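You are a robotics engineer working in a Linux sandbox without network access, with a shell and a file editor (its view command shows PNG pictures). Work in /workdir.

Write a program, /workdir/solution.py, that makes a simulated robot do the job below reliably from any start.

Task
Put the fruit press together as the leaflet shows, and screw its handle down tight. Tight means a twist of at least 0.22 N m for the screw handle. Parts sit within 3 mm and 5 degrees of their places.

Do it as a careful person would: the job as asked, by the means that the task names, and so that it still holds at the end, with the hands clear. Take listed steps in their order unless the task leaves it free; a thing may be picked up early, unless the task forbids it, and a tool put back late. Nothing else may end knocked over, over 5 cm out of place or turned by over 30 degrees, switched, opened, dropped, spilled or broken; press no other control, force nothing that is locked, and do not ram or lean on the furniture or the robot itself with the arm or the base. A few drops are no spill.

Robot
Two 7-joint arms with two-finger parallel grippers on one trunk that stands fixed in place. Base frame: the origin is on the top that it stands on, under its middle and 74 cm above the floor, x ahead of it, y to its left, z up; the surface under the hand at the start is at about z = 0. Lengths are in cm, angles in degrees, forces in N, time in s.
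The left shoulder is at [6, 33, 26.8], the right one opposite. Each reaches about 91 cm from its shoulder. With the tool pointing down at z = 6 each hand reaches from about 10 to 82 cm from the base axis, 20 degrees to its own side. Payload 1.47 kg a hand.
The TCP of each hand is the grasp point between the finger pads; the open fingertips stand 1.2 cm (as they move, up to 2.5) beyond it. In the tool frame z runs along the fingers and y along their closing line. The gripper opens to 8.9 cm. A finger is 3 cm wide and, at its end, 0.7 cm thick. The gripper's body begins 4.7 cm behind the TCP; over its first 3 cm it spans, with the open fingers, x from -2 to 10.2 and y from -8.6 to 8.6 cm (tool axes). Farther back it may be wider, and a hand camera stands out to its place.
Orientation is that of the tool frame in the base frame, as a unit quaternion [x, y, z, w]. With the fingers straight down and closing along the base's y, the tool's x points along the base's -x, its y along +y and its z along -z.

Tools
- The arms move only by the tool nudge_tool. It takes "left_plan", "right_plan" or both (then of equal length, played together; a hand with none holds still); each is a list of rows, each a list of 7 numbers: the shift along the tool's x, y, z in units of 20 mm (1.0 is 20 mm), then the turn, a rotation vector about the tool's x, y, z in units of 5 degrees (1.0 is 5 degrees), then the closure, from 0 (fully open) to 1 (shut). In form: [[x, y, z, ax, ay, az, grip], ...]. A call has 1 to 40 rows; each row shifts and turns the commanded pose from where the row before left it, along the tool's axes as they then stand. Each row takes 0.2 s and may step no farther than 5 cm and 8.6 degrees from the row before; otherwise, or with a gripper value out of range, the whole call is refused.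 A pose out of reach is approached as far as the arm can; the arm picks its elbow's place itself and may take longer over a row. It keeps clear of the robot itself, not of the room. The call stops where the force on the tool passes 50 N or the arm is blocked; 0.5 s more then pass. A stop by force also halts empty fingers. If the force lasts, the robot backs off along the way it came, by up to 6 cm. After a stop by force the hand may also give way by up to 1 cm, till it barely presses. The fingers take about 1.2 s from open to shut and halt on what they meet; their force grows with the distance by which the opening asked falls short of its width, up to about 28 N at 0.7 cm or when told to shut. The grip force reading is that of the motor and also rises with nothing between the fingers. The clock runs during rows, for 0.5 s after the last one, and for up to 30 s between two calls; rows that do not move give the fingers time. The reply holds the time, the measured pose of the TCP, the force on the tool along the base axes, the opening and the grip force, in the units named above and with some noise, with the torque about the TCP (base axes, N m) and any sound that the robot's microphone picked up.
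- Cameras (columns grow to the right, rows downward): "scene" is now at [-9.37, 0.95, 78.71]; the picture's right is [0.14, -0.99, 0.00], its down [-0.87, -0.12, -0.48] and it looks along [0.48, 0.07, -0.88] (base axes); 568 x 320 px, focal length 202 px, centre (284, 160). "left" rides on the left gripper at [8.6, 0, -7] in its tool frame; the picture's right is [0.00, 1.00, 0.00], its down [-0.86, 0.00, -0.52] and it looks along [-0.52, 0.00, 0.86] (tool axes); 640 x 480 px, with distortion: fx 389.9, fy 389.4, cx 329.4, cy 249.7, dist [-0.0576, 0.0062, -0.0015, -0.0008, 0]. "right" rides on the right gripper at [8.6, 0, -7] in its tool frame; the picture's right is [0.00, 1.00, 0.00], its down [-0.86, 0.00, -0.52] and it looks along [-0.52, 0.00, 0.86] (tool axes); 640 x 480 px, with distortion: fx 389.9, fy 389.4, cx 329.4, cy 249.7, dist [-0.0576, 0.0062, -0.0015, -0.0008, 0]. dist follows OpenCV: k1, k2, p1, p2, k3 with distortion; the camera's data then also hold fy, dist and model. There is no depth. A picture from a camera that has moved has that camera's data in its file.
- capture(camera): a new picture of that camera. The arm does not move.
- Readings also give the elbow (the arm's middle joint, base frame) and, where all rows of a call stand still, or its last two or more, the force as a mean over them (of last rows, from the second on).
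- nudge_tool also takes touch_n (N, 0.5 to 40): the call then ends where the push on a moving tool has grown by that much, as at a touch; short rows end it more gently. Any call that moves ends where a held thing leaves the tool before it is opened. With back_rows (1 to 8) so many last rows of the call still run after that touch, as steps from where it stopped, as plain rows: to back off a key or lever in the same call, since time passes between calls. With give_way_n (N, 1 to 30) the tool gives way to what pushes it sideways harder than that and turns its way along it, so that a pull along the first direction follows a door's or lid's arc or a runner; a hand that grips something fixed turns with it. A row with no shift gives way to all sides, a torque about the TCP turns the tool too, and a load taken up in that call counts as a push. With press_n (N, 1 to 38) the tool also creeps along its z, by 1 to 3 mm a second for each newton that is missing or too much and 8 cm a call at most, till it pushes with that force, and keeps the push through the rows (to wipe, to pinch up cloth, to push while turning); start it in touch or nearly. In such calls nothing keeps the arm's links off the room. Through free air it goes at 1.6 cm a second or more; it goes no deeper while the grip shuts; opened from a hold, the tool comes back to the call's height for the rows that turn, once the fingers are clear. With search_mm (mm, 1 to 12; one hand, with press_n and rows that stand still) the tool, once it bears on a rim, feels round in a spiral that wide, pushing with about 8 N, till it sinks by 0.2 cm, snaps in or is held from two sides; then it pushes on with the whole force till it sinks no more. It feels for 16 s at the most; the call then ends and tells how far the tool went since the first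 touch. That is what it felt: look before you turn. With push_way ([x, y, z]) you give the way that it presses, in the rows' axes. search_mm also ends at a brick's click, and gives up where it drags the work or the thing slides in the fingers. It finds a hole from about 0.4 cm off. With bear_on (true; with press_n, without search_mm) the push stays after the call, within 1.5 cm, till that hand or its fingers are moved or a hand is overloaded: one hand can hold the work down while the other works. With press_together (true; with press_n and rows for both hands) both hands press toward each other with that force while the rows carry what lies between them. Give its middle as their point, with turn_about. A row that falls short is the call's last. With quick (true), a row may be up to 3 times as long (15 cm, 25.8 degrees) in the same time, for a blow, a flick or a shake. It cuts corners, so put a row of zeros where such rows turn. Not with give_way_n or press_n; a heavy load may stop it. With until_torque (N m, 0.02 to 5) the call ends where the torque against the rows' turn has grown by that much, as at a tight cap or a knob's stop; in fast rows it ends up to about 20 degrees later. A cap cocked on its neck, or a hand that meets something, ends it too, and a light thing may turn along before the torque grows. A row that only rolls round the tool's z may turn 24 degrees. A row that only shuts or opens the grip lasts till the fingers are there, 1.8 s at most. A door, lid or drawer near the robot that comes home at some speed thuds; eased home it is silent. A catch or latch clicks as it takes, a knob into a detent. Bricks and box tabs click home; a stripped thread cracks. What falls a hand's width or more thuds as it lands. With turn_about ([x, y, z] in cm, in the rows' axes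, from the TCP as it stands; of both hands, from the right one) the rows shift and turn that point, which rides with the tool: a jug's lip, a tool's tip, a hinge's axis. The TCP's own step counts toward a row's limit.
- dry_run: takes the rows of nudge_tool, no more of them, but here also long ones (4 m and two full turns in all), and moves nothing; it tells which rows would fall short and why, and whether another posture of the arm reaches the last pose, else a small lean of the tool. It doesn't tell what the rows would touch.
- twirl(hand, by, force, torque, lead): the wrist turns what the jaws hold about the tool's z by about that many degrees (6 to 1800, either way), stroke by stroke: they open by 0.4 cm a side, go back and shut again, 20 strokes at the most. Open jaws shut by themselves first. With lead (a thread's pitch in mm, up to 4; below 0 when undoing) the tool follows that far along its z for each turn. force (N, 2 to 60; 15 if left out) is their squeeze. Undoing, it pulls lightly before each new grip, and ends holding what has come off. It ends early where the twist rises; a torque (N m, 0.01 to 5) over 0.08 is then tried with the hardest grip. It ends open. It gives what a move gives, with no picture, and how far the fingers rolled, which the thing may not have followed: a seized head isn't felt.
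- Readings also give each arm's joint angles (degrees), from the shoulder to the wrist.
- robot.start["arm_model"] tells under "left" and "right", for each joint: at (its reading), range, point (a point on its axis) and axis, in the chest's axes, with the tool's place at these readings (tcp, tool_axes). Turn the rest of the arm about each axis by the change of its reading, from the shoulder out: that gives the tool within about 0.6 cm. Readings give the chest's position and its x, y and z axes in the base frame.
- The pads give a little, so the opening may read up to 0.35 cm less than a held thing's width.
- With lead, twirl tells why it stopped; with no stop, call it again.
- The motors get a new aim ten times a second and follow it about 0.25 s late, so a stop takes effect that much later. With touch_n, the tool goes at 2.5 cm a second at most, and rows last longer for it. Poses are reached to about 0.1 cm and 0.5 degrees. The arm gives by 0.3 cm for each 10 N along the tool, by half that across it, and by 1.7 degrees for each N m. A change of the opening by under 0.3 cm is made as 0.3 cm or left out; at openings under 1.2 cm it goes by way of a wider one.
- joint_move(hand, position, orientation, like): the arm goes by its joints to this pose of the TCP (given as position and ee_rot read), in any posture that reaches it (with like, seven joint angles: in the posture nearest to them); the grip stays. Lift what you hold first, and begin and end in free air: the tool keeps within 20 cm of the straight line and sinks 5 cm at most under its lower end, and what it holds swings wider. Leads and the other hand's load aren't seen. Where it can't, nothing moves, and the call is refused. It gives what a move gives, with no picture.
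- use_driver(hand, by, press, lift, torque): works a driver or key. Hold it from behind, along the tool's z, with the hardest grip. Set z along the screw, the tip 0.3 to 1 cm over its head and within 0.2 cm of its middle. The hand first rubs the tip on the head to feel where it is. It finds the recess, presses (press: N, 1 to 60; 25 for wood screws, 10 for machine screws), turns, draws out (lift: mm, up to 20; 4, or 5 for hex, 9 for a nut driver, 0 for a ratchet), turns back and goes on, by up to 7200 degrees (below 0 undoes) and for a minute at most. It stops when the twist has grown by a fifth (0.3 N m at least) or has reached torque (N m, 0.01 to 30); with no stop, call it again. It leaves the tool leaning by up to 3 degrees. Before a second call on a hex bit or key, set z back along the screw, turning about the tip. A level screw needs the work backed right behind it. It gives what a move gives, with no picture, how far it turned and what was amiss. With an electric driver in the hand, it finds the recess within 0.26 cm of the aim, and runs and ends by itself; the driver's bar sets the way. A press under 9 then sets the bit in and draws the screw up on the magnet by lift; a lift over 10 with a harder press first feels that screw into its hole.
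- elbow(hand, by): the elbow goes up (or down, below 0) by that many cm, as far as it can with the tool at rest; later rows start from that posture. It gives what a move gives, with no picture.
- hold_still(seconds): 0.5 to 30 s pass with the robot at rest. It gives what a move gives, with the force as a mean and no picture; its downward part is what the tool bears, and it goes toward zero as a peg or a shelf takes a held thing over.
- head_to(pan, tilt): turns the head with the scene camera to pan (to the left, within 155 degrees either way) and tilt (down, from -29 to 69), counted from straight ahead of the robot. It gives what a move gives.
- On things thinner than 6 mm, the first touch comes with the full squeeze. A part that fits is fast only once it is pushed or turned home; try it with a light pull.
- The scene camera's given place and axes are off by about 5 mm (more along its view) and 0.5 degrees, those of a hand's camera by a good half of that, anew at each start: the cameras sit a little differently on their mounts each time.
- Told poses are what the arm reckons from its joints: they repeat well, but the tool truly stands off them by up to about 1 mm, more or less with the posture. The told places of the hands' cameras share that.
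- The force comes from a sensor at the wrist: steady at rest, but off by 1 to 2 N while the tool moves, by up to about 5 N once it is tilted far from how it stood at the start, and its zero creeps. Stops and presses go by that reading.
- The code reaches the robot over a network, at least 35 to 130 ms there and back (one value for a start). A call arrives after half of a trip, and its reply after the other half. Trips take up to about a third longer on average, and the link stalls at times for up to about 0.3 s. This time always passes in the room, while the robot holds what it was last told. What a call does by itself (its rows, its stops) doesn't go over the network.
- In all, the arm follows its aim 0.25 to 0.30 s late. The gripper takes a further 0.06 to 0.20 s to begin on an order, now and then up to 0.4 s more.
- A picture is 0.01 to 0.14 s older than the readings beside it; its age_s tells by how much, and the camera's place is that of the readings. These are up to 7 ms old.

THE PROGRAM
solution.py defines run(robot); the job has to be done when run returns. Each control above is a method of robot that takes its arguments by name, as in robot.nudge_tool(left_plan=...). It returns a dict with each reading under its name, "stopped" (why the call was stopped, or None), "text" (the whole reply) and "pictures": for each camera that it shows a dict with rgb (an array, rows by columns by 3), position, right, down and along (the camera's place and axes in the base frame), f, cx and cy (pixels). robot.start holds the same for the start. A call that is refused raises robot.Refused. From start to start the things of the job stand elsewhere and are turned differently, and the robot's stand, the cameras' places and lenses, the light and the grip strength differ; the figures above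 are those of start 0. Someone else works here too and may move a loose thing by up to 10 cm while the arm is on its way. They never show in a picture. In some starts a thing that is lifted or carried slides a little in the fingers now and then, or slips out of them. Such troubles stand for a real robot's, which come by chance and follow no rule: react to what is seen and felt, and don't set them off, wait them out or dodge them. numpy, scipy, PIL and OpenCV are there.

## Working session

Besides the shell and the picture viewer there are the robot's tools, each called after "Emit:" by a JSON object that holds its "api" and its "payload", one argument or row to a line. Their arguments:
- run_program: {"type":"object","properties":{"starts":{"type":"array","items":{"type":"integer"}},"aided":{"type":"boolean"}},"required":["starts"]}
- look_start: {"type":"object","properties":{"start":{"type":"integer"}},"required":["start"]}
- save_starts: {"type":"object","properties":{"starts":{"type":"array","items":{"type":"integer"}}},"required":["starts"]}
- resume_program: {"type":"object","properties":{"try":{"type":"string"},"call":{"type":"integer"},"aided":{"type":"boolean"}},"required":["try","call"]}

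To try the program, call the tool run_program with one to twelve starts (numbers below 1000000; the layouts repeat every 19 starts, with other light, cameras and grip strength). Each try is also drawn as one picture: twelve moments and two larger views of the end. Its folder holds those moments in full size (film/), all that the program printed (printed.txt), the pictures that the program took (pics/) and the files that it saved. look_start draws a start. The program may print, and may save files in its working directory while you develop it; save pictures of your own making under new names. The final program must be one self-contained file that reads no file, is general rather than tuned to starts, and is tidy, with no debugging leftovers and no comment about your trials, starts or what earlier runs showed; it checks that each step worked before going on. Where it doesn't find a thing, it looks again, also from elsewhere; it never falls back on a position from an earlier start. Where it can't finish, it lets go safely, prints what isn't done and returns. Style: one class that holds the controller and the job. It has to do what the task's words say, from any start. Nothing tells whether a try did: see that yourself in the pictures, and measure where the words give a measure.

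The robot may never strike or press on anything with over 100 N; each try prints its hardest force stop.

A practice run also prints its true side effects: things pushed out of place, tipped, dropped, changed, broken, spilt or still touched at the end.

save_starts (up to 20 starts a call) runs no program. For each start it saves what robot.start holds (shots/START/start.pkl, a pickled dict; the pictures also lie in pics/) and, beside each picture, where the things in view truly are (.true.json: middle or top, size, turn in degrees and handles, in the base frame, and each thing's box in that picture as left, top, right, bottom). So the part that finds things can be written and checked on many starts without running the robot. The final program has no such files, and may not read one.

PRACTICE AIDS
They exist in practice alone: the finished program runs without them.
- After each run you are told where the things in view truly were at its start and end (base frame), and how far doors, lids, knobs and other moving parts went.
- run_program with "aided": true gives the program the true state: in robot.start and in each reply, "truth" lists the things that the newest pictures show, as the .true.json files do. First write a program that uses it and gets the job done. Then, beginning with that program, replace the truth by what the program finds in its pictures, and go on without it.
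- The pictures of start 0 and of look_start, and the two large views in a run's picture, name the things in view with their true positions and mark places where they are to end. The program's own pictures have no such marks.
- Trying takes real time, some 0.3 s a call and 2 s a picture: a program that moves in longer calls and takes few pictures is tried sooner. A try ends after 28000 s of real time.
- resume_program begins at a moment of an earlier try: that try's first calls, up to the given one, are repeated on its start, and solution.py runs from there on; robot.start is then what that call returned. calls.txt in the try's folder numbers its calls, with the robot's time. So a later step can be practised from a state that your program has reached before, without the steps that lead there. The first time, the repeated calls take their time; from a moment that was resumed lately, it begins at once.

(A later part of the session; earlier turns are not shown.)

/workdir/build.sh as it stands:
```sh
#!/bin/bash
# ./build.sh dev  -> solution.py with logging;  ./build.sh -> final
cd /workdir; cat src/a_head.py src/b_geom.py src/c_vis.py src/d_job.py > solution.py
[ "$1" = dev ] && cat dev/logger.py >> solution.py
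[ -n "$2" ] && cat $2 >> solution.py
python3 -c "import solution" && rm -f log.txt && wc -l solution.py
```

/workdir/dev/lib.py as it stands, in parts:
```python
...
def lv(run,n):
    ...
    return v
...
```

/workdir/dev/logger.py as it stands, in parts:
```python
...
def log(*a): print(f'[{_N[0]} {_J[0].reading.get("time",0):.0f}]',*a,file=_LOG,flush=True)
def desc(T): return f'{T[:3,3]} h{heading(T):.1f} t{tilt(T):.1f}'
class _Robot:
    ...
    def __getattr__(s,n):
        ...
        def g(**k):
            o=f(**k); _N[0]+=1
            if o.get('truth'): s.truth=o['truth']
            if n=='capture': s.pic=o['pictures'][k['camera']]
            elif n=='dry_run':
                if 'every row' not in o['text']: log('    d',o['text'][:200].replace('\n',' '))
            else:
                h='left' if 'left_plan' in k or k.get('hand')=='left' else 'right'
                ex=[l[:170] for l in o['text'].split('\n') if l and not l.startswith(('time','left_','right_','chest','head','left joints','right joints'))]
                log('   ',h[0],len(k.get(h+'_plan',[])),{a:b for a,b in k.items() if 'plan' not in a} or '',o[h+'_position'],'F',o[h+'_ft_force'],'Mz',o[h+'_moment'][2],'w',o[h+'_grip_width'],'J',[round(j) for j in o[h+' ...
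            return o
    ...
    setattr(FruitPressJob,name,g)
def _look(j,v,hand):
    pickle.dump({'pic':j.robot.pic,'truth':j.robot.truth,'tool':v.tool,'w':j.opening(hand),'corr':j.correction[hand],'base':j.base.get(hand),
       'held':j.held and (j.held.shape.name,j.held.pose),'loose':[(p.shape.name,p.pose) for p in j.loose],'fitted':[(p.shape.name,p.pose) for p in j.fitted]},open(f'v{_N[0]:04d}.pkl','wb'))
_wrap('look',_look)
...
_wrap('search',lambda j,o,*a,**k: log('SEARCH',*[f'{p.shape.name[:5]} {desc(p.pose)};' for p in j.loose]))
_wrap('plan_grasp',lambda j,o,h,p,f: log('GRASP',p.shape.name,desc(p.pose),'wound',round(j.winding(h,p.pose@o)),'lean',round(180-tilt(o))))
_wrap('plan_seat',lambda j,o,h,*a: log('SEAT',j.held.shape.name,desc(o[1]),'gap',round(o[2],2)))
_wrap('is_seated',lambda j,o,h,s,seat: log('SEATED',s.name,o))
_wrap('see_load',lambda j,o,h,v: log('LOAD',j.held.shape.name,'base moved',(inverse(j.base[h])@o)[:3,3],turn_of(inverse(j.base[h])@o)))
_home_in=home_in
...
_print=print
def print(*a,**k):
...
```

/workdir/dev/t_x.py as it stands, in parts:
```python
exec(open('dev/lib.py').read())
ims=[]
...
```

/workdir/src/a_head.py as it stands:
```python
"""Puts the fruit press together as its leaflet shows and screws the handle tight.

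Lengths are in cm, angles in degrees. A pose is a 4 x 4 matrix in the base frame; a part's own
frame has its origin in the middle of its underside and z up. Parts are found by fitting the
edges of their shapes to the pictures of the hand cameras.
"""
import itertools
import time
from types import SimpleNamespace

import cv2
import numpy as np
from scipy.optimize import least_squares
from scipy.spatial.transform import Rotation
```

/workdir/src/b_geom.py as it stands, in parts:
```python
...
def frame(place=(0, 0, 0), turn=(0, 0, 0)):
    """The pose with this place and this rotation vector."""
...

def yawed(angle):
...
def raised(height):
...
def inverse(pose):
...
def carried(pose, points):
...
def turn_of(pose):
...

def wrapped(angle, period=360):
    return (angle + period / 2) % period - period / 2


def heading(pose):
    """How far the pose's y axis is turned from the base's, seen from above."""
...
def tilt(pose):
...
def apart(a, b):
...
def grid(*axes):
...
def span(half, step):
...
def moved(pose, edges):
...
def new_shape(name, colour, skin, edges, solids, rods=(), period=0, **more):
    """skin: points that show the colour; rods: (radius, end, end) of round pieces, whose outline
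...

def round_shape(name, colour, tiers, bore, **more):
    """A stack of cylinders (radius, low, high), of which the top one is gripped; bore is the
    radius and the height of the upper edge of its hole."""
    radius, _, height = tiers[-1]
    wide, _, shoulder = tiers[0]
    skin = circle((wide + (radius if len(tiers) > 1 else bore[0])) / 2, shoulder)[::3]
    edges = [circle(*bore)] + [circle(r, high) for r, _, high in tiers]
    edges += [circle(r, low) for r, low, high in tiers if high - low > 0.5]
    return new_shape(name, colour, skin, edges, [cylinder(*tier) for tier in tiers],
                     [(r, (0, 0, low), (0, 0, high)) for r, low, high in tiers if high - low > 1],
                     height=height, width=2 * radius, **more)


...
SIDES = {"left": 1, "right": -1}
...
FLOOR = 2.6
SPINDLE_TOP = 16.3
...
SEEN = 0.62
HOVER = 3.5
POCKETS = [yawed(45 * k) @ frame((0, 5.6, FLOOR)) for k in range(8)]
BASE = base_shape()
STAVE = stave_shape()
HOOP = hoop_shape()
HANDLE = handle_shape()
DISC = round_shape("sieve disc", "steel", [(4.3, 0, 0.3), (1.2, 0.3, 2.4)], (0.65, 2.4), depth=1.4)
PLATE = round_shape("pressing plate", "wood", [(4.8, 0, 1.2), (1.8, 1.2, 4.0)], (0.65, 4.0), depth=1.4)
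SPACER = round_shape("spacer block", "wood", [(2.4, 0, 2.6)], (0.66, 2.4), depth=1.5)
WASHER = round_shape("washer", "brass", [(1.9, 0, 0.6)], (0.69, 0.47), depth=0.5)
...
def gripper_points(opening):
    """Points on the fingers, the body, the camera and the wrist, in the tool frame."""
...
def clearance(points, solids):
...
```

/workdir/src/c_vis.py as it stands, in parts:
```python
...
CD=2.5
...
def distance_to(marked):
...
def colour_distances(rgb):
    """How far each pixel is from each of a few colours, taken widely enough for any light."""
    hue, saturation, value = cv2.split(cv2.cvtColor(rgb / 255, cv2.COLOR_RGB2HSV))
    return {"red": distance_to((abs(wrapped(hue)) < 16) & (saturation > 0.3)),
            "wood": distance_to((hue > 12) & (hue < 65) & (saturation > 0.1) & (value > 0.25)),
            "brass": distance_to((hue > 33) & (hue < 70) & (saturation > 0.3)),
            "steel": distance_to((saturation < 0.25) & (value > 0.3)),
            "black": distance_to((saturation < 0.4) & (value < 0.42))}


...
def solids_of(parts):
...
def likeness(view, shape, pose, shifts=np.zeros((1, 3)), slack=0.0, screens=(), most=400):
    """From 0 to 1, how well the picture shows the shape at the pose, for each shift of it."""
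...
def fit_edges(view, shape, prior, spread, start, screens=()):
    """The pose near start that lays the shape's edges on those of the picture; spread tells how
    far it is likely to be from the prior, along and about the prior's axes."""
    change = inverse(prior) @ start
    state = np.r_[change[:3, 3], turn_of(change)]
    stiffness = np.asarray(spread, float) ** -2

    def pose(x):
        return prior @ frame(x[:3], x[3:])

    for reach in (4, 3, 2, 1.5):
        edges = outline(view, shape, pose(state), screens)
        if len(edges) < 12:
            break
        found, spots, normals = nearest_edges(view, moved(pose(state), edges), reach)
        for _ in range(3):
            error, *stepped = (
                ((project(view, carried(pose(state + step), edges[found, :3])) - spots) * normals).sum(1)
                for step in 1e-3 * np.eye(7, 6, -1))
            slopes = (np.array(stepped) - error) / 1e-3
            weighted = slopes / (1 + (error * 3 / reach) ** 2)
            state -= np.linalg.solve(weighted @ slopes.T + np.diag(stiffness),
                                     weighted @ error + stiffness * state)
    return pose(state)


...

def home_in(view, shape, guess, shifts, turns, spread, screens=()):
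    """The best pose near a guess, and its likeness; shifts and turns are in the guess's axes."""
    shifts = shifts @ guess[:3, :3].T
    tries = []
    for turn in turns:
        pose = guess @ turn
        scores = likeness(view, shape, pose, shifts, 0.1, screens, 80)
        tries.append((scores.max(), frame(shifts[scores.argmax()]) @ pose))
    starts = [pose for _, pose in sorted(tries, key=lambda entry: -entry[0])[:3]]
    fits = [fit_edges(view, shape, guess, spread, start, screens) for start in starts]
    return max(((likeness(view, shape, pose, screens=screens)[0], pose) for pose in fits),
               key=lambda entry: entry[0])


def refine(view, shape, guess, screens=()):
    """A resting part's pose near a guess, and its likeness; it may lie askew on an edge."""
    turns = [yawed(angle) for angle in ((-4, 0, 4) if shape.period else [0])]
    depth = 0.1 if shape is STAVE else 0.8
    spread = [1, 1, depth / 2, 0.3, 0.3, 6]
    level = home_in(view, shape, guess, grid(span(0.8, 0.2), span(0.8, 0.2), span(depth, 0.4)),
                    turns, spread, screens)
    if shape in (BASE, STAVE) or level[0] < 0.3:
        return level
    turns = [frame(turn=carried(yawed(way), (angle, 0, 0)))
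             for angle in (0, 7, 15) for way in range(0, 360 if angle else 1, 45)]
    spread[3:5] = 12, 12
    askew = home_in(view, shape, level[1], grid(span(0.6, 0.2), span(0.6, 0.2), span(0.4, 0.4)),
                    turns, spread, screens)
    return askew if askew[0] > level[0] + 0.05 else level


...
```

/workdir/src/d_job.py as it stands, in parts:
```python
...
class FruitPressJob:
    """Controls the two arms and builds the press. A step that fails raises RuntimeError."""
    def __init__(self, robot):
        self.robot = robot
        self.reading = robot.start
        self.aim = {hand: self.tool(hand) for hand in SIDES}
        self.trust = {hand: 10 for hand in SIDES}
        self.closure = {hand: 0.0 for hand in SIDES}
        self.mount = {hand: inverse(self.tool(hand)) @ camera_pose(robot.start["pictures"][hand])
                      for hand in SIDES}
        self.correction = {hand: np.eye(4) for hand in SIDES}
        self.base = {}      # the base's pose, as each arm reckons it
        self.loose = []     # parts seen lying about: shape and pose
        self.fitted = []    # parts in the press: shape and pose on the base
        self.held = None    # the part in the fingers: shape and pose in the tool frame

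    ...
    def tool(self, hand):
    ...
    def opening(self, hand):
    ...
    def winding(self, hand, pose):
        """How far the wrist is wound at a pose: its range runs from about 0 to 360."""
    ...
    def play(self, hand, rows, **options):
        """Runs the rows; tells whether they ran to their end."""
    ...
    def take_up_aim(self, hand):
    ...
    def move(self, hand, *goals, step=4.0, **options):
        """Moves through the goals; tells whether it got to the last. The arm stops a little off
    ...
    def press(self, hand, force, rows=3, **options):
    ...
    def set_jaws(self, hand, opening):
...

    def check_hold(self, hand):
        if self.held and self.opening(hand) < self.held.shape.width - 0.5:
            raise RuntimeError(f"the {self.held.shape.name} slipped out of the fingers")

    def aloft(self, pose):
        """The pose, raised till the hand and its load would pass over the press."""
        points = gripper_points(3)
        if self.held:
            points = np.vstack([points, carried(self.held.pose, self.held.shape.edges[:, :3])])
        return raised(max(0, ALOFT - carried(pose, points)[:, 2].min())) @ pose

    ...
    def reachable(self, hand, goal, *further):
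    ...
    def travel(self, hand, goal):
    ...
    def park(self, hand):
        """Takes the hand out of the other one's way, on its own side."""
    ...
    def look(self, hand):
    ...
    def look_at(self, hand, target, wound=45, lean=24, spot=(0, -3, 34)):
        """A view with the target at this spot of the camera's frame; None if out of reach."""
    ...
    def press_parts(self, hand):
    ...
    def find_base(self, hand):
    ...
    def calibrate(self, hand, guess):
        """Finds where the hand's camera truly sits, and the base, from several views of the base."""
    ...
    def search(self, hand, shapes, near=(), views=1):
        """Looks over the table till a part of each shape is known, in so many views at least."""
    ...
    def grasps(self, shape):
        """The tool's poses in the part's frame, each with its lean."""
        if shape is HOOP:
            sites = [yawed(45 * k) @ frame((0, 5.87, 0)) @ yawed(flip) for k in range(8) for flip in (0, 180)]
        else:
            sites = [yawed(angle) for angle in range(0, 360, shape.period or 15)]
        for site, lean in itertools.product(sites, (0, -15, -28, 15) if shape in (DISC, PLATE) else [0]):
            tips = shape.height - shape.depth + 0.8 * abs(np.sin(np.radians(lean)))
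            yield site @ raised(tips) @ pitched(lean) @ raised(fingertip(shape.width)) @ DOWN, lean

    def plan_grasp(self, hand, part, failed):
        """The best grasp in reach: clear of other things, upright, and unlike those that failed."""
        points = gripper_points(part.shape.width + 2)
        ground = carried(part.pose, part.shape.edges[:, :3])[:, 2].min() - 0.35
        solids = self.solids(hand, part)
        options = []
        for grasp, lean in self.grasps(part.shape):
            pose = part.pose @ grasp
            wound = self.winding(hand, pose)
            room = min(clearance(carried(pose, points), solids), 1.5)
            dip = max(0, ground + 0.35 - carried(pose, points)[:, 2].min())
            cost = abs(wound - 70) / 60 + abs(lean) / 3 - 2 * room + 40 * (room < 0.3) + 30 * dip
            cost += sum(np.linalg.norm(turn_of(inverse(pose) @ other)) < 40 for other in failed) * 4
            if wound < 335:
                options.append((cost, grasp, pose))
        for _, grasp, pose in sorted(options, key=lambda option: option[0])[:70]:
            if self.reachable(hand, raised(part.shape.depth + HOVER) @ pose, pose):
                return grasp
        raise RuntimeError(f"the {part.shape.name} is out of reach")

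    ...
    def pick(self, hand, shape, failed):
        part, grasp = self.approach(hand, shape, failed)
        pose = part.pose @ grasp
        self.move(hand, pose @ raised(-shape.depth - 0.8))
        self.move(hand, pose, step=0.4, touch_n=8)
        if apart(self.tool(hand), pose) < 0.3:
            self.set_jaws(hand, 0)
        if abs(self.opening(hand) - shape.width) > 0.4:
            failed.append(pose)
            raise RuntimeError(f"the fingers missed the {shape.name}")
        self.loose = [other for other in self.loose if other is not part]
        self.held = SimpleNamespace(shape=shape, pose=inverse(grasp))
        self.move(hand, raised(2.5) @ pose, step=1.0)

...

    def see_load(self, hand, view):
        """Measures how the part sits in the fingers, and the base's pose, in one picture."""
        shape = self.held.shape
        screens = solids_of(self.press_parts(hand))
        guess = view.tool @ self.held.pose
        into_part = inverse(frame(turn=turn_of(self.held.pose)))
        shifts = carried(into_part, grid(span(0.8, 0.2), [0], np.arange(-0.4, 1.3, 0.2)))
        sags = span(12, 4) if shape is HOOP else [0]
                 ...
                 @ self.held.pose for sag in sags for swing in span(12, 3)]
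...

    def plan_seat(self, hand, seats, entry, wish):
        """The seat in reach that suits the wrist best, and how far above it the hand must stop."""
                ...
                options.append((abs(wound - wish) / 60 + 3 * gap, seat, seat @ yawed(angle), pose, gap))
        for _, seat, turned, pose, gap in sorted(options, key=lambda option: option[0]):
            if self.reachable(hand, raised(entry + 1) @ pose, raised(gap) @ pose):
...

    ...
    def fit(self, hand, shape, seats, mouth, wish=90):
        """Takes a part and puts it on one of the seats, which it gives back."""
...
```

View /tmp/m.png

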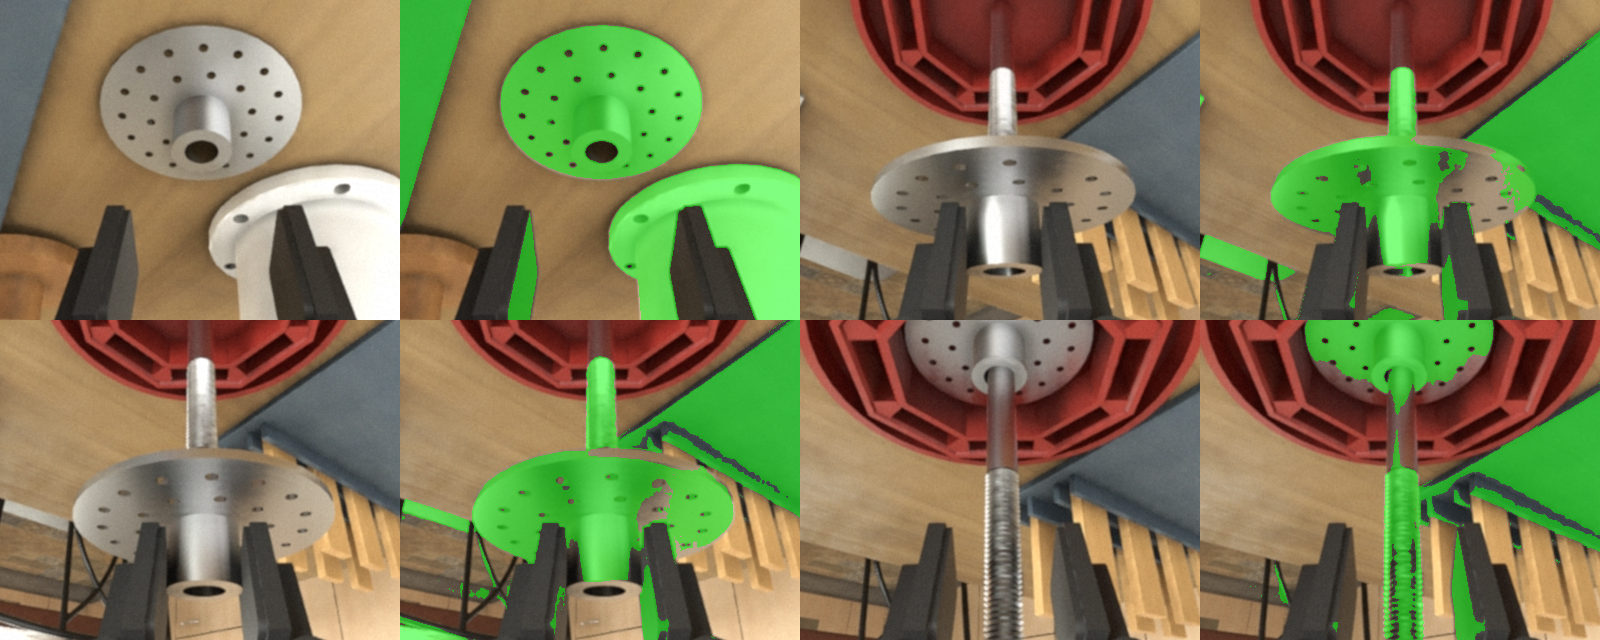

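```bash
cd /workdir && awk '{n=substr($1,2)+0} n>=120&&n<=143' runs/011_start0/log.txt | grep -v -E "\]     d |\]    dry" | sed -E 's/ +/ /g' | cut -c1-260; awk '{n=substr($1,2)+0} n>=380&&n<=451' runs/011_start0/log.txt | grep -v -E "\]     d |\]    dry" | sed -E 's/ +/ /g' | cut -c1-200 | (head -16; tail -12)
```

```text
[121 77] GRASP sieve disc [16.92 28.57 0.14] h2.3 t0.0 wound 146 lean 15
[122 77] l 22 [17.26, 27.94, 8.64] F [0.7, 0.6, 0.1] Mz 0.03 w 4.41 J [46, -59, -18, 181, -20, 73, -10]
[123 89] fit approach sieve disc 0.91 [-0.01 0. -0.11] [-0.02 -0.03 -0. ]
[124 89] l 1 [17.55, 27.51, 5.82] F [0.5, 0.7, 0.3] Mz 0.03 w 4.41 J [64, -57, -44, 181, -43, 72, 6]
[125 90] l 6 {'touch_n': 8} [17.21, 27.93, 3.6] F [0.3, 0.5, 0.2] Mz 0.02 w 4.41 J [74, -66, -66, 181, -62, 80, 17]
[126 92] l 1 [17.24, 27.94, 3.63] F [0.9, 0.7, 0.7] Mz 0.05 w 2.4 J [75, -66, -66, 181, -62, 80, 17]
[127 93] l 3 [17.25, 27.91, 6.14] F [0.4, 0.7, -1.4] Mz 0.02 w 2.4 J [74, -72, -58, 180, -54, 86, 15]
[128 95] SEAT sieve disc [0. 0. 2.6] h-75.0 t0.0 gap 5.3
[129 95] l 16 [33.5, 6.84, 21.14] F [0.4, 0.4, -1.7] Mz 0.01 w 2.4 J [134, -49, -65, 132, -55, 89, -45]
[130 99] fit see_load sieve disc 0.53 [ 0.13 -0.25 0.02] [-9.71 -5.98 -0. ]
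[130 99] LOAD sieve disc base moved [-0. 0.01 0.03] [-0. -0. -0.05]
[131 99] l 2 [33.24, 6.57, 20.34] F [0.8, 0.6, -1.6] Mz 0.01 w 2.4 J [139, -39, -68, 132, -56, 90, -41]
[132 101] l 30 {'touch_n': 4} [33.22, 6.6, 16.56] F [0.1, -0.2, -1.8] Mz 0.0 w 2.4 J [141, -38, -73, 135, -59, 85, -39] stopped in row 14 (left hand): the force on the tool changed by as much as was asked; the commanded pose now lies on the row's line, as far 
[133 104] l 3 {'press_n': 8} [33.24, 6.61, 16.14] F [-3.5, -2.4, 0.5] Mz 0.02 w 2.4 J [141, -38, -74, 135, -59, 84, -39]
[134 105] l 3 {'press_n': 10, 'search_mm': 3} [33.28, 6.66, 13.19] F [0.5, -0.1, -1.5] Mz 0.0 w 2.4 J [144, -37, -79, 138, -62, 79, -37] the left tool went since the first touch: [0.02, 0.04, -2.86]
[135 111] l 8 [33.32, 6.7, 20.94] F [0.4, 0.6, -1.6] Mz -0.01 w 2.4 J [137, -39, -66, 132, -55, 90, -43]
[136 113] l 1 [33.21, 6.6, 20.98] F [0.5, 0.6, -1.6] Mz 0.0 w 2.4 J [138, -38, -66, 131, -55, 90, -42]
[137 114] fit see_load sieve disc 0.68 [-0.08 0.07 0.02] [-0.07 0.05 -0. ]
[137 114] LOAD sieve disc base moved [-0.01 -0.02 0.01] [-0. 0. -0.02]
[138 114] l 1 [33.17, 6.51, 20.18] F [0.9, 0.4, -2.3] Mz 0.02 w 2.4 J [138, -38, -67, 132, -56, 89, -42]
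[139 116] l 30 {'touch_n': 4} [33.26, 6.62, 11.32] F [0.5, 0.3, -1.8] Mz 0.03 w 2.4 J [147, -36, -84, 138, -63, 77, -36]
[140 122] l 1 [33.28, 6.52, 11.3] F [0.8, 0.6, -0.1] Mz 0.01 w 3.15 J [148, -36, -84, 138, -63, 77, -36]
[141 123] l 3 [33.2, 6.63, 15.31] F [0.7, 0.5, -0.2] Mz 0.01 w 3.15 J [142, -37, -75, 136, -59, 82, -38]
[142 124] fit is_seated sieve disc 0.76 [ 0.09 -0. 0.03] [ 0.01 -0.03 0. ]
[142 124] SEATED sieve disc True
[143 124] GRASP stave [41.03 31.61 0.82] h93.7 t0.3 wound 96 lean 0
[380 520] r 1 [33.87, 7.43, 18.86] F [-0.2, -0.1, 0.1] Mz 0.04 w 4.17 J [162, -40, -92, 113, -43, 72, -92]
[381 521] r 3 [33.85, 7.36, 22.94] F [0.0, 0.0, 0.0] Mz 0.03 w 4.17 J [160, -39, -87, 110, -40, 76, -94]
[382 522] fit is_seated handle 0.85 [-0.01 0. 0.03] [-0.06 -0.11 0.26]
[382 522] SEATED handle True
[383 522] r 3 [33.87, 7.51, 21.78] F [-0.3, -0.4, 0.0] Mz 0.04 w 5.16 J [161, -39, -89, 110, -41, 75, -93]
[384 524] r 3 [33.97, 7.38, 18.84] F [-0.1, -0.1, -0.3] Mz 0.04 w 5.16 J [162, -40, -92, 113, -43, 71, -92]
[385 525] r 1 [33.92, 7.34, 18.81] F [-0.7, -4.2, 1.3] Mz 0.04 w 3.39 J [162, -40, -92, 113, -43, 72, -92]
[386 526] r 18 {'press_n': 3, 'until_torque': 0.25} [34.05, 7.35, 18.68] F [1.8, -1.8, 1.6] Mz 0.07 w 3.39 J [175, -14, -116, 116, -15, 59, 68]
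[387 531] r 1 [33.94, 7.44, 18.65] F [0.1, -0.1, -0.3] Mz 0.03 w 5.16 J [175, -14, -116, 116, -15, 59, 68]
[388 532] r 24 [33.89, 7.48, 21.67] F [-0.6, 0.0, 0.0] Mz 0.03 w 5.16 J [163, -52, -83, 109, -52, 84, -87]
[389 538] r 3 [33.84, 7.51, 18.65] F [-0.1, 0.0, 0.2] Mz 0.03 w 5.16 J [163, -54, -85, 112, -55, 81, -85]
[390 539] r 1 [33.86, 7.37, 18.63] F [-0.6, -3.2, -0.2] Mz 0.02 w 3.39 J [163, -54, -85, 112, -55, 81, -85]
[391 540] r 18 {'press_n': 3, 'until_torque': 0.25} [34.11, 7.33, 18.51] F [2.5, -4.6, 4.0] Mz 0.07 w 3.39 J [169, -18, -108, 116, -21, 60, 72]
[392 544] r 1 [34.11, 7.33, 18.51] F [-0.2, 0.0, 0.0] Mz 0.03 w 5.16 J [169, -18, -108, 116, -21, 60, 73]
[393 546] r 24 [33.65, 7.56, 21.4] F [0.3, -0.3, 0.0] Mz 0.03 w 5.16 J [163, -55, -82, 109, -54, 85, -84]
[394 552] r 3 [33.8, 7.51, 18.42] F [0.1, 0.1, 0.3] Mz 0.03 w 5.16 J [163, -56, -85, 112, -56, 82, -84]
```

```bash
cd /workdir && awk '{n=substr($1,2)+0} n>=436&&n<=451' runs/011_start0/log.txt | grep -v -E "\]     d |\]    dry" | sed -E 's/ +/ /g; s/J \[[^]]*\]//' | cut -c1-230; tail -12 runs/011_start0/calls.txt | cut -c1-200
```

```text
[436 665] r 18 {'press_n': 3, 'until_torque': 0.25} [34.07, 7.34, 17.59] F [1.1, -3.4, 5.3] Mz 0.04 w 3.39 
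[437 669] r 1 [34.07, 7.33, 17.58] F [-0.3, -0.3, 0.3] Mz 0.04 w 5.16 
[438 671] r 24 [33.76, 7.48, 20.44] F [0.2, -0.5, -0.3] Mz 0.03 w 5.16 
[439 677] r 3 [33.88, 7.4, 17.53] F [-0.2, -0.7, 0.1] Mz 0.03 w 5.16 
[440 678] r 1 [33.86, 7.35, 17.55] F [-0.5, -4.3, 1.2] Mz 0.05 w 3.39 
[441 679] r 18 {'press_n': 3, 'until_torque': 0.25} [34.11, 7.34, 17.43] F [3.4, -2.7, 3.6] Mz 0.15 w 3.39 
[442 684] r 1 [34.1, 7.34, 17.42] F [-0.2, -0.2, 0.2] Mz 0.04 w 5.16 
[443 685] r 24 [33.65, 7.56, 20.32] F [-0.1, -0.7, -0.3] Mz 0.04 w 5.16 
[444 691] r 3 [33.8, 7.43, 17.39] F [-0.6, -0.6, 0.0] Mz 0.02 w 5.16 
[445 692] r 1 [33.78, 7.39, 17.39] F [-0.6, -4.7, 0.9] Mz 0.09 w 3.39 
[446 693] r 18 {'press_n': 3, 'until_torque': 0.25} [33.8, 7.5, 17.32] F [-0.5, 0.1, 0.8] Mz -0.26 w 3.27  stopped in row 4 (right hand): the torque grew by the amount asked; the commanded pose is now the measured one
[447 695] r 1 [33.78, 7.52, 17.32] F [0.2, 0.1, 0.2] Mz 0.45 w 3.27 
[448 696] r 1 [33.78, 7.52, 17.31] F [-0.1, -0.5, 0.0] Mz 0.03 w 4.05 
[449 697] r 3 [33.78, 7.51, 21.33] F [-0.2, 0.0, 0.2] Mz 0.03 w 4.05 
[451 698] r 13 [31.67, -33.95, 30.0] F [-0.2, -0.5, -0.1] Mz 0.03 w 8.88 
[451 702] PRINT The press is put together and its handle is tight.
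440 679.4 s nudge_tool
441 683.6 s nudge_tool
442 685.2 s nudge_tool
443 690.7 s nudge_tool
444 691.9 s nudge_tool
445 693.3 s nudge_tool
446 695.0 s nudge_tool
447 695.9 s nudge_tool
448 696.9 s nudge_tool
449 698.1 s nudge_tool
450 698.2 s dry_run
451 701.5 s nudge_tool
```

```bash
cd /workdir && python3 - <<'E'
s=open('src/c_vis.py').read()
s=s.replace("CD=2.5\n","").replace("- CD)","- 2.5)")
s=s.replace('''"steel": distance_to((saturation < 0.25) & (value > 0.3)),''','''"steel": distance_to((saturation < 0.36) & (value > 0.2)),''')
old=s[s.index('def home_in'):s.index('def refine')]
new='''def home_in(view, shape, guess, shifts, turns, spread, screens=(), doubt=0.0):
    """The best pose near a guess, and its likeness. Shifts and turns are in the guess's axes;
    doubt is what a pose loses for lying a whole spread from the guess."""
    shifts = shifts @ guess[:3, :3].T
    tries = []
    for turn in turns:
        pose = guess @ turn
        scores = likeness(view, shape, pose, shifts, 0.1, screens, 80)
        tries.append((scores.max(), frame(shifts[scores.argmax()]) @ pose))
    starts = [pose for _, pose in sorted(tries, key=lambda entry: -entry[0])[:3]]
    fits = [fit_edges(view, shape, guess, spread, start, screens) for start in starts + [guess]]
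    return max(((likeness(view, shape, pose, screens=screens)[0], pose) for pose in fits),
               key=lambda fit: fit[0] - doubt * np.linalg.norm(change_to(guess, fit[1]) / spread))


'''
s=s.replace(old,new)
s=s.replace('''    change = inverse(prior) @ start
    state = np.r_[change[:3, 3], turn_of(change)]
''','''    state = change_to(prior, start)
''')
open('src/c_vis.py','w').write(s)
s=open('src/b_geom.py').read()
s=s.replace('''def wrapped(''','''def change_to(start, end):
    """The shift and the turn from one pose to another, in the axes of the first."""
    change = inverse(start) @ end
    return np.r_[change[:3, 3], turn_of(change)]


def wrapped(''')
s=s.replace('''def round_shape(''','''def placed(shape, pose):
    """The same shape, told in a frame in which it has this pose."""
    return new_shape(shape.name, shape.colour, carried(pose, shape.skin), [moved(pose, shape.edges)],
                     [solid @ inverse(pose) for solid in shape.solids],
                     [(radius, *carried(pose, ends)) for radius, *ends in shape.rods])


def round_shape(''')
open('src/b_geom.py','w').write(s)
E
cat > /tmp/a.py <<'E'
exec(open('dev/lib.py').read())
def see(v,shape,doubt):
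    screens=solids_of(v.press); H=v.held.pose; pads=v.tool@raised(1.5); load=placed(shape,raised(-1.5)@H)
    sags = span(12, 4) if shape is HOOP else [0]
    turns = [frame(turn=(sag, swing, 0)) for sag in sags for swing in span(18, 3)]
    spread=[0.2,0.08,0.2,5 if shape is HOOP else 0.5,3,0.7]
    t=time.time(); s,T=home_in(v, load, pads, grid(span(0.8, 0.2), [0], np.arange(-0.4, 1.3, 0.2)), turns, spread, screens, doubt)
    d=inverse(v.tool@H)@T@raised(-1.5)@H; return f'{s:.2f} {change_to(pads,T).round(2)} part {d[:3,3].round(2)} {time.time()-t:.1f}s'
for n in (130,137,152,167,189,211,226,243,265,280,297,315,332,347,362,377):
    v=lv('011_start0',n); o=[]
    for doubt in (0.02,): o.append(see(v,v.held.shape,doubt))
    print(n,v.held.shape.name[:6],*o,sep=' | ')
E
python3 /tmp/a.py
```

```text
130 | sieve  | 0.76 [-0.31  0.06  0.07  0.6  15.15 -0.5 ] part [ 0.1  -0.24  0.02] 0.1s
137 | sieve  | 0.68 [-0.1   0.03  0.03 -0.07  0.04  0.05] part [-0.08  0.07  0.02] 0.1s
152 | stave | 0.95 [ 0.18  0.03 -0.1   0.22 -0.51  0.14] part [-0.1 -0.   0.1] 0.1s
167 | stave | 0.88 [-0.1   0.04  0.08  0.17  0.77  0.1 ] part [-0.02  0.02 -0.08] 0.1s
189 | stave | 0.81 [-0.19  0.05  0.11 -0.01  1.04  0.07] part [ 0.03  0.06 -0.11] 0.1s
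211 | stave | 0.88 [ 0.12  0.03 -0.   -0.27 -0.34  0.01] part [-0.07  0.08  0.  ] 0.1s
226 | stave | 0.92 [-0.24  0.07  0.05  0.07  1.06 -0.08] part [ 0.07  0.06 -0.04] 0.1s
243 | stave | 0.79 [-0.15  0.02  0.12 -0.04  0.88  0.07] part [ 0.01  0.03 -0.12] 0.1s
265 | stave | 0.92 [-0.17  0.07  0.14  0.15  1.23 -0.02] part [-0.02  0.05 -0.14] 0.1s
280 | stave | 0.89 [-0.04  0.03 -0.01  0.2   0.4   0.11] part [-0.02 -0.    0.01] 0.1s
297 | hoop | 0.75 [-0.04  0.07  0.02 -0.05  0.07 -0.04] part [ 0.07  0.03 -0.02] 0.3s
315 | pressi | 0.79 [-0.03  0.06 -0.02  0.03  0.07  0.  ] part [-0.06 -0.    0.02] 0.2s
332 | spacer | 0.88 [-0.01  0.05 -0.02 -0.14  0.33  0.  ] part [0.04 0.03 0.02] 0.1s
347 | spacer | 0.78 [-0.09  0.05  0.01  0.02  0.19 -0.  ] part [ 0.08 -0.04 -0.01] 0.1s
362 | washer | 0.88 [-0.09  0.05  0.02  0.15 -0.22  0.  ] part [ 0.09 -0.06 -0.02] 0.1s
377 | handle | 0.82 [-0.1   0.05 -0.01  0.05  0.07 -0.09] part [-0.1  -0.05  0.01] 0.2s
```

```bash
cd /workdir && python3 - <<'E'
s=open('src/d_job.py').read()
def rep(a,b,new):
    global s
    i=s.index(a); j=s.index(b,i) if b else len(s)
    s=s[:i]+new+s[j:]
rep('    def check_hold','    def aloft','''    def check_hold(self, hand):
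        if self.held and self.opening(hand) < self.held.shape.width - 0.5:
            name, self.held = self.held.shape.name, None
            raise RuntimeError(f"the {name} slipped out of the fingers")

''')
s=s.replace("(0, -15, -28, 15) if","(0, -15, 15, -28, 28) if").replace("key=lambda option: option[0])[:70]:","key=lambda option: option[0]):")
s=s.replace("self.held = SimpleNamespace(shape=shape, pose=inverse(grasp))","self.held = SimpleNamespace(shape=shape, pose=inverse(grasp), origin=part.pose)")
s=s.replace("# the part in the fingers: shape and pose in the tool frame","# the part in the fingers: shape, pose in the tool frame, where it lay")
rep('    def see_load','    def plan_seat','''    def see_load(self, hand):
        """Measures how the part sits in the fingers, where it may slide and swing between the
        pads. Gives the base's pose as the same picture shows it."""
        view = self.look(hand)
        pads, hold = view.tool @ raised(1.5), raised(-1.5) @ self.held.pose
        sag = 12 if self.held.shape is HOOP else 0
        score, pose = home_in(
            view, placed(self.held.shape, hold), pads, grid(span(0.8, 0.2), [0], np.arange(-0.4, 1.3, 0.2)),
            [frame(turn=turn) for turn in grid(span(sag, 4), span(24, 3), [0])],
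            [0.2, 0.08, 0.2, 0.5 + sag / 3, 3, 0.7], solids_of(self.press_parts(hand)), doubt=0.02)
        if score > SEEN - 0.1:
            self.held.pose = inverse(view.tool) @ pose @ hold
        load = SimpleNamespace(shape=self.held.shape, pose=view.tool @ self.held.pose)
        screens = solids_of(self.press_parts(hand)[1:] + [load])
        base = fit_edges(view, BASE, self.base[hand], [0.1, 0.1, 0.02, 0.03, 0.03, 0.3],
                         self.base[hand], screens)
        return base if likeness(view, BASE, base, screens=screens)[0] > SEEN else self.base[hand]

''')
rep('    def plan_seat',None,'''    def plan_seat(self, hand, seats, entry):
        """The seat in reach that suits the wrist best, turned as the part will lie, and how far
        above it the hand must stop; entry is the height above it at which the part goes in."""
        shape = self.held.shape
        points = gripper_points(shape.width + 0.8)
        solids = solids_of(self.press_parts(hand))
        options = []
        for seat, angle in itertools.product(seats, range(0, 360, shape.period or 15)):
            pose = self.base[hand] @ seat @ yawed(angle) @ inverse(self.held.pose)
            gap = entry
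            while gap > 0 and clearance(carried(raised(max(gap - 0.3, 0)) @ pose, points), solids) > 0.1:
                gap = max(gap - 0.3, 0)
            wound = self.winding(hand, pose)
            if wound < 335:
                options.append((abs(wound - 90) / 60 + 3 * gap, seat @ yawed(angle), pose, gap))
        for _, seat, pose, gap in sorted(options, key=lambda option: option[0]):
            if self.reachable(hand, raised(entry + 1.2) @ pose, raised(gap) @ pose):
                return seat, gap
        raise RuntimeError(f"the place of the {shape.name} is out of reach")

    def insert(self, hand, seat, entry, gap):
        """Lowers the held part toward its seat, till it is at most gap above it."""
        def over(base, height):
            return raised(height) @ base @ seat @ inverse(self.held.pose)

        def left():
            return (self.tool(hand) @ self.held.pose)[2, 3] - seat[2, 3] - gap

        for _ in range(4):
            for _ in range(3):
                self.travel(hand, over(self.base[hand], entry + 1.2))
                before = self.held.pose
                base = self.see_load(hand)
                if tilt(inverse(before) @ self.held.pose) < 4:
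                    break
            self.move(hand, over(base, entry + 0.5), step=1.0)
            self.move(hand, over(base, gap or -0.2), step=0.3, touch_n=4)
            for feel in ({}, {"search_mm": 3}):
                if left() > 0.25 and (not gap or left() > 3):
                    self.press(hand, 9, **feel)
                    if 0.25 < left() < entry - gap - 0.8:
                        self.move(hand, raised(-left()) @ self.aim[hand], step=0.3, touch_n=6)
            if left() < 0.25:
                return
            self.move(hand, raised(entry + 1.2 - gap - left()) @ self.aim[hand], step=1.0)
        raise RuntimeError(f"the {self.held.shape.name} won't go into its place")

    def let_go(self, hand):
        """Opens the fingers a little and draws them straight up."""
        width = self.held.shape.width if self.held else self.opening(hand)
        self.held = None
        self.set_jaws(hand, width + 0.8)
        self.move(hand, raised(4) @ self.aim[hand], step=1.5)

    def put_back(self, hand):
        """Sets what the hand holds down where it lay, and lets go."""
        try:
            if self.held:
                goal = self.held.origin @ inverse(self.held.pose)
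                self.travel(hand, raised(3) @ goal)
                self.move(hand, raised(-0.3) @ goal, step=0.4, touch_n=4)
        except RuntimeError as error:
            print(f"While putting it back, {error}.")
        self.let_go(hand)

    def is_seated(self, hand, shape, seat):
        """Whether the part shows in its place, from here or from elsewhere. If it shows only
        above its place or askew, it counts as loose again."""
        place = self.base[hand] @ seat
        screens = solids_of(self.press_parts(hand))
        sightings = []
        for wound in (None, 45, 135):
            view = self.look_at(hand, place[:3, 3], wound, 0) if wound else self.look(hand)
            if view is None:
                continue
            score, pose = home_in(view, shape, place, grid(span(0.2, 0.2), span(0.2, 0.2), np.arange(0, 2.3, 0.2)),
                                  [np.eye(4)], [0.3, 0.3, 0.5, 3, 3, 3], screens, doubt=0.01)
            if score > SEEN - 0.1:
                if abs((pose - place)[2, 3]) < (0.5 if shape is STAVE else 0.25) and tilt(pose) < 4.5:
                    return True
                sightings.append(SimpleNamespace(shape=shape, pose=pose))
        self.loose = sightings[-1:] + self.loose
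        return False

    def fit(self, hand, shape, seats, mouth):
        """Takes a part and puts it on one of the seats, through a mouth at the given height."""
        entry = mouth - seats[0][2, 3]
        failed = []
        for _ in range(6):
            seat = None
            try:
                self.pick(hand, shape, failed)
                seat, gap = self.plan_seat(hand, seats, entry)
                self.insert(hand, seat, entry, gap)
                self.let_go(hand)
            except RuntimeError as error:
                print(f"Trying again, since {error}.")
                self.put_back(hand)
            if seat is not None and self.is_seated(hand, shape, seat):
                return self.fitted.append(SimpleNamespace(shape=shape, pose=seat))
        raise RuntimeError(f"the {shape.name} couldn't be fitted")

    # ------------------------------------------------------------ the handle

    def roll(self, hand, angle, **options):
        """Turns the tool about its own axis, clockwise from above; tells whether it ran free."""
        count = int(np.ceil(angle / 7))
        whole = self.play(hand, [[0, 0, 0, 0, 0, angle / count / 5, self.closure[hand]]] * count, **options)
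        self.take_up_aim(hand)
        return whole

    def see_handle(self, hand):
        """Brings the hand over the handle, with the wrist unwound, and measures the handle's
        height and turn; gives the grasp on its hub."""
        handle = self.fitted[-1]
        grasp = next(self.grasps(HANDLE))[0]
        guess = min((self.base[hand] @ handle.pose @ yawed(flip) for flip in (0, 180)),
                    key=lambda pose: abs(self.winding(hand, pose @ grasp) - 90))
        self.closure[hand] = 1 - (HANDLE.width + 1.6) / 8.92
        for height in (4, 7):
            self.move(hand, raised(height) @ guess @ grasp)
            score, pose = home_in(self.look(hand), HANDLE, guess, grid([0], [0], span(0.6, 0.2)),
                                  [yawed(angle) for angle in span(24, 4)], [0.05, 0.05, 0.5, 0.5, 0.5, 10],
                                  solids_of(self.press_parts(hand)[:-1]))
            if score > SEEN - 0.1:
                seen = inverse(self.base[hand]) @ pose
                handle.pose = raised(seen[2, 3]) @ yawed(heading(seen))
                return self.base[hand] @ handle.pose @ grasp
        raise RuntimeError("the handle doesn't show on the spindle")

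    def screw_down(self, hand):
        """Turns the handle by half turns till it bears, then by small steps till it is tight."""
        handle = self.fitted[-1]
        for _ in range(30):
            grasp = self.see_handle(hand)
            self.move(hand, grasp, step=1.0)
            idle = self.reading[f"{hand}_moment"][2]
            self.set_jaws(hand, 0)
            free = self.roll(hand, 270 - self.winding(hand, grasp), press_n=3, until_torque=0.2)
            twist = 0
            for _ in range(0 if free else 15):
                self.roll(hand, 2)
                twist = self.reading[f"{hand}_moment"][2] - idle
                if twist > TIGHT:
                    break
            handle.pose = handle.pose @ yawed(heading(self.tool(hand)) - heading(grasp))
            self.let_go(hand)
            if twist > TIGHT:
                self.see_handle(hand)
                if handle.pose[2, 3] > 15.1:
                    raise RuntimeError("the handle is stuck above the washer")
                return
        raise RuntimeError("the handle doesn't get tight")

    # ------------------------------------------------------------ the whole job

    def prepare(self):
        for hand in SIDES:
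            self.park(hand)
        self.calibrate("right", self.find_base("right"))
        self.search("right", [HOOP, SPACER, WASHER, HANDLE])
        self.park("right")
        self.calibrate("left", self.base["right"])
        self.search("left", [DISC, PLATE, STAVE], views=2)

    def build(self):
        self.prepare()
        self.fit("left", DISC, [raised(FLOOR)], SPINDLE_TOP)
        for _ in POCKETS:
            self.fit("left", STAVE, [pocket for pocket in POCKETS
                                     if all(apart(pocket, part.pose) > 1 for part in self.fitted)], 4.8)
        self.park("left")
        self.fit("right", HOOP, [raised(11.3)], 12.8)
        self.park("right")
        self.fit("left", PLATE, [raised(5.0)], SPINDLE_TOP)
        self.park("left")
        self.fit("right", SPACER, [raised(9.0)], SPINDLE_TOP)
        self.fit("right", SPACER, [raised(11.6)], SPINDLE_TOP)
        self.fit("right", WASHER, [raised(14.2)], SPINDLE_TOP)
        self.fit("right", HANDLE, [raised(15.8)], SPINDLE_TOP)
        self.screw_down("right")
        self.park("right")

    def run(self):
        try:
            self.build()
            print("The press is put together and its handle is tight.")
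        except RuntimeError as error:
            print(f"Not done: {error}.")


def run(robot):
    FruitPressJob(robot).run()
''')
open('src/d_job.py','w').write(s)
s=open('src/b_geom.py').read()
s=s.replace("HOVER = 3.5\n","HOVER = 3.5\nTIGHT = 0.32\n")
open('src/b_geom.py','w').write(s)
s=open('dev/logger.py').read()
s=s.replace("desc(o[1]),'gap',round(o[2],2)","desc(o[0]),'gap',round(o[1],2)").replace("lambda j,o,h,v: log('LOAD'","lambda j,o,h: log('LOAD'")
s=s.replace("if 'every row' not in o['text']: log('    d',o['text'][:200].replace('\\n',' '))","s.dry+=1")
s=s.replace("'lean',round(180-tilt(o))))","'lean',round(180-tilt(o)),'dry',j.robot.dry))")
s=s.replace("def _look(j,v,hand):","def _look(j,v,hand):\n    if j.robot.truth and j.held: log('  truth',[(t['name'],t.get('middle') or t.get('position')) for t in j.robot.truth if j.held.shape.name[:5] in t['name']][:0])\n" if 0 else "def _look(j,v,hand):")
s=s.replace("    j.run()\n","    try: j.run()\n    except Exception: log('CRASH',traceback.format_exc()); _print(traceback.format_exc()[-600:])\n")
open('dev/logger.py','w').write(s)
E
./build.sh dev; python3 - <<'E'
import pickle
d=pickle.load(open('/workdir/runs/011_start0/v0382.pkl','rb'))
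for t in d['truth']: print(t)
E
```

```text
1067 solution.py
{'name': 'fruit press base', 'centre': [33.1, 7.4, 8.2], 'size': [17.6, 19.4, 16.3], 'yaw': -91.0, 'tilt': 0, 'foot_top_z': [0.0, 16.3]}
{'name': 'basket stave', 'centre': [33.9, 1.8, 7.6], 'size': [3.6, 1.0, 10.0], 'yaw': 179.0, 'tilt': 0, 'foot_top_z': [2.6, 12.6]}
{'name': 'basket stave', 'centre': [28.4, 7.5, 7.6], 'size': [3.6, 1.0, 10.0], 'yaw': -92.0, 'tilt': 0, 'foot_top_z': [2.6, 12.6]}
{'name': 'basket stave', 'centre': [37.9, 3.3, 7.6], 'size': [3.6, 1.0, 10.0], 'yaw': -136.0, 'tilt': 0, 'foot_top_z': [2.6, 12.6]}
{'name': 'basket stave', 'centre': [30.1, 11.4, 7.6], 'size': [3.6, 1.0, 10.0], 'yaw': -136.0, 'tilt': 0, 'foot_top_z': [2.6, 12.6]}
{'name': 'basket stave', 'centre': [38.1, 11.2, 7.6], 'size': [3.6, 1.0, 10.0], 'yaw': -47.0, 'tilt': 0, 'foot_top_z': [2.6, 12.6]}
{'name': 'basket stave', 'centre': [29.9, 3.4, 7.6], 'size': [3.6, 1.0, 10.0], 'yaw': 134.0, 'tilt': 0, 'foot_top_z': [2.6, 12.6]}
{'name': 'basket stave', 'centre': [34.1, 13.0, 7.6], 'size': [3.6, 1.0, 10.0], 'yaw': 179.0, 'tilt': 0, 'foot_top_z': [2.6, 12.6]}
{'name': 'basket stave', 'centre': [39.6, 7.2, 7.6], 'size': [3.6, 1.0, 10.0], 'yaw': -91.0, 'tilt': 0, 'foot_top_z': [2.6, 12.6]}
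{'name': 'basket hoop', 'centre': [34.0, 7.4, 12.1], 'size': [13.2, 13.2, 1.7], 'yaw': -92.0, 'tilt': 0, 'foot_top_z': [11.2, 12.9]}
{'name': 'sieve disc', 'centre': [34.0, 7.3, 3.8], 'size': [8.6, 8.6, 2.4], 'yaw': 174.0, 'tilt': 0, 'foot_top_z': [2.6, 5.0]}
{'name': 'pressing plate', 'centre': [34.1, 7.3, 7.0], 'size': [9.6, 9.6, 4.0], 'yaw': -157.0, 'tilt': 0, 'foot_top_z': [5.0, 9.0]}
{'name': 'spacer block', 'centre': [34.1, 7.4, 12.9], 'size': [4.8, 4.8, 2.6], 'yaw': -61.0, 'tilt': 0, 'foot_top_z': [11.6, 14.2]}
{'name': 'spacer block', 'centre': [34.1, 7.4, 10.3], 'size': [4.8, 4.8, 2.6], 'yaw': -91.0, 'tilt': 0, 'foot_top_z': [9.0, 11.6]}
{'name': 'thrust washer', 'centre': [33.9, 7.4, 14.5], 'size': [3.8, 3.8, 0.6], 'yaw': -61.0, 'tilt': 0, 'foot_top_z': [14.2, 14.8]}
{'name': 'screw handle', 'centre': [34.0, 7.3, 17.0], 'size': [12.0, 3.4, 2.4], 'yaw': -1.0, 'tilt': 0, 'foot_top_z': [15.8, 18.2]}
```

```bash
cd /workdir && cat >> dev/logger.py <<'E'
    t=j.robot.truth
    if t:
        j.robot.capture(camera='scene'); t=j.robot.truth
        log('END',*[f"{x['name'].split()[-1][:5]} {x['centre'][2]} t{x['tilt']};" for x in t if any(k in x['name'] for k in ('stave','hoop','disc','plate','spacer','washer','handle'))])
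E
./build.sh dev
```

```text
1071 solution.py
```

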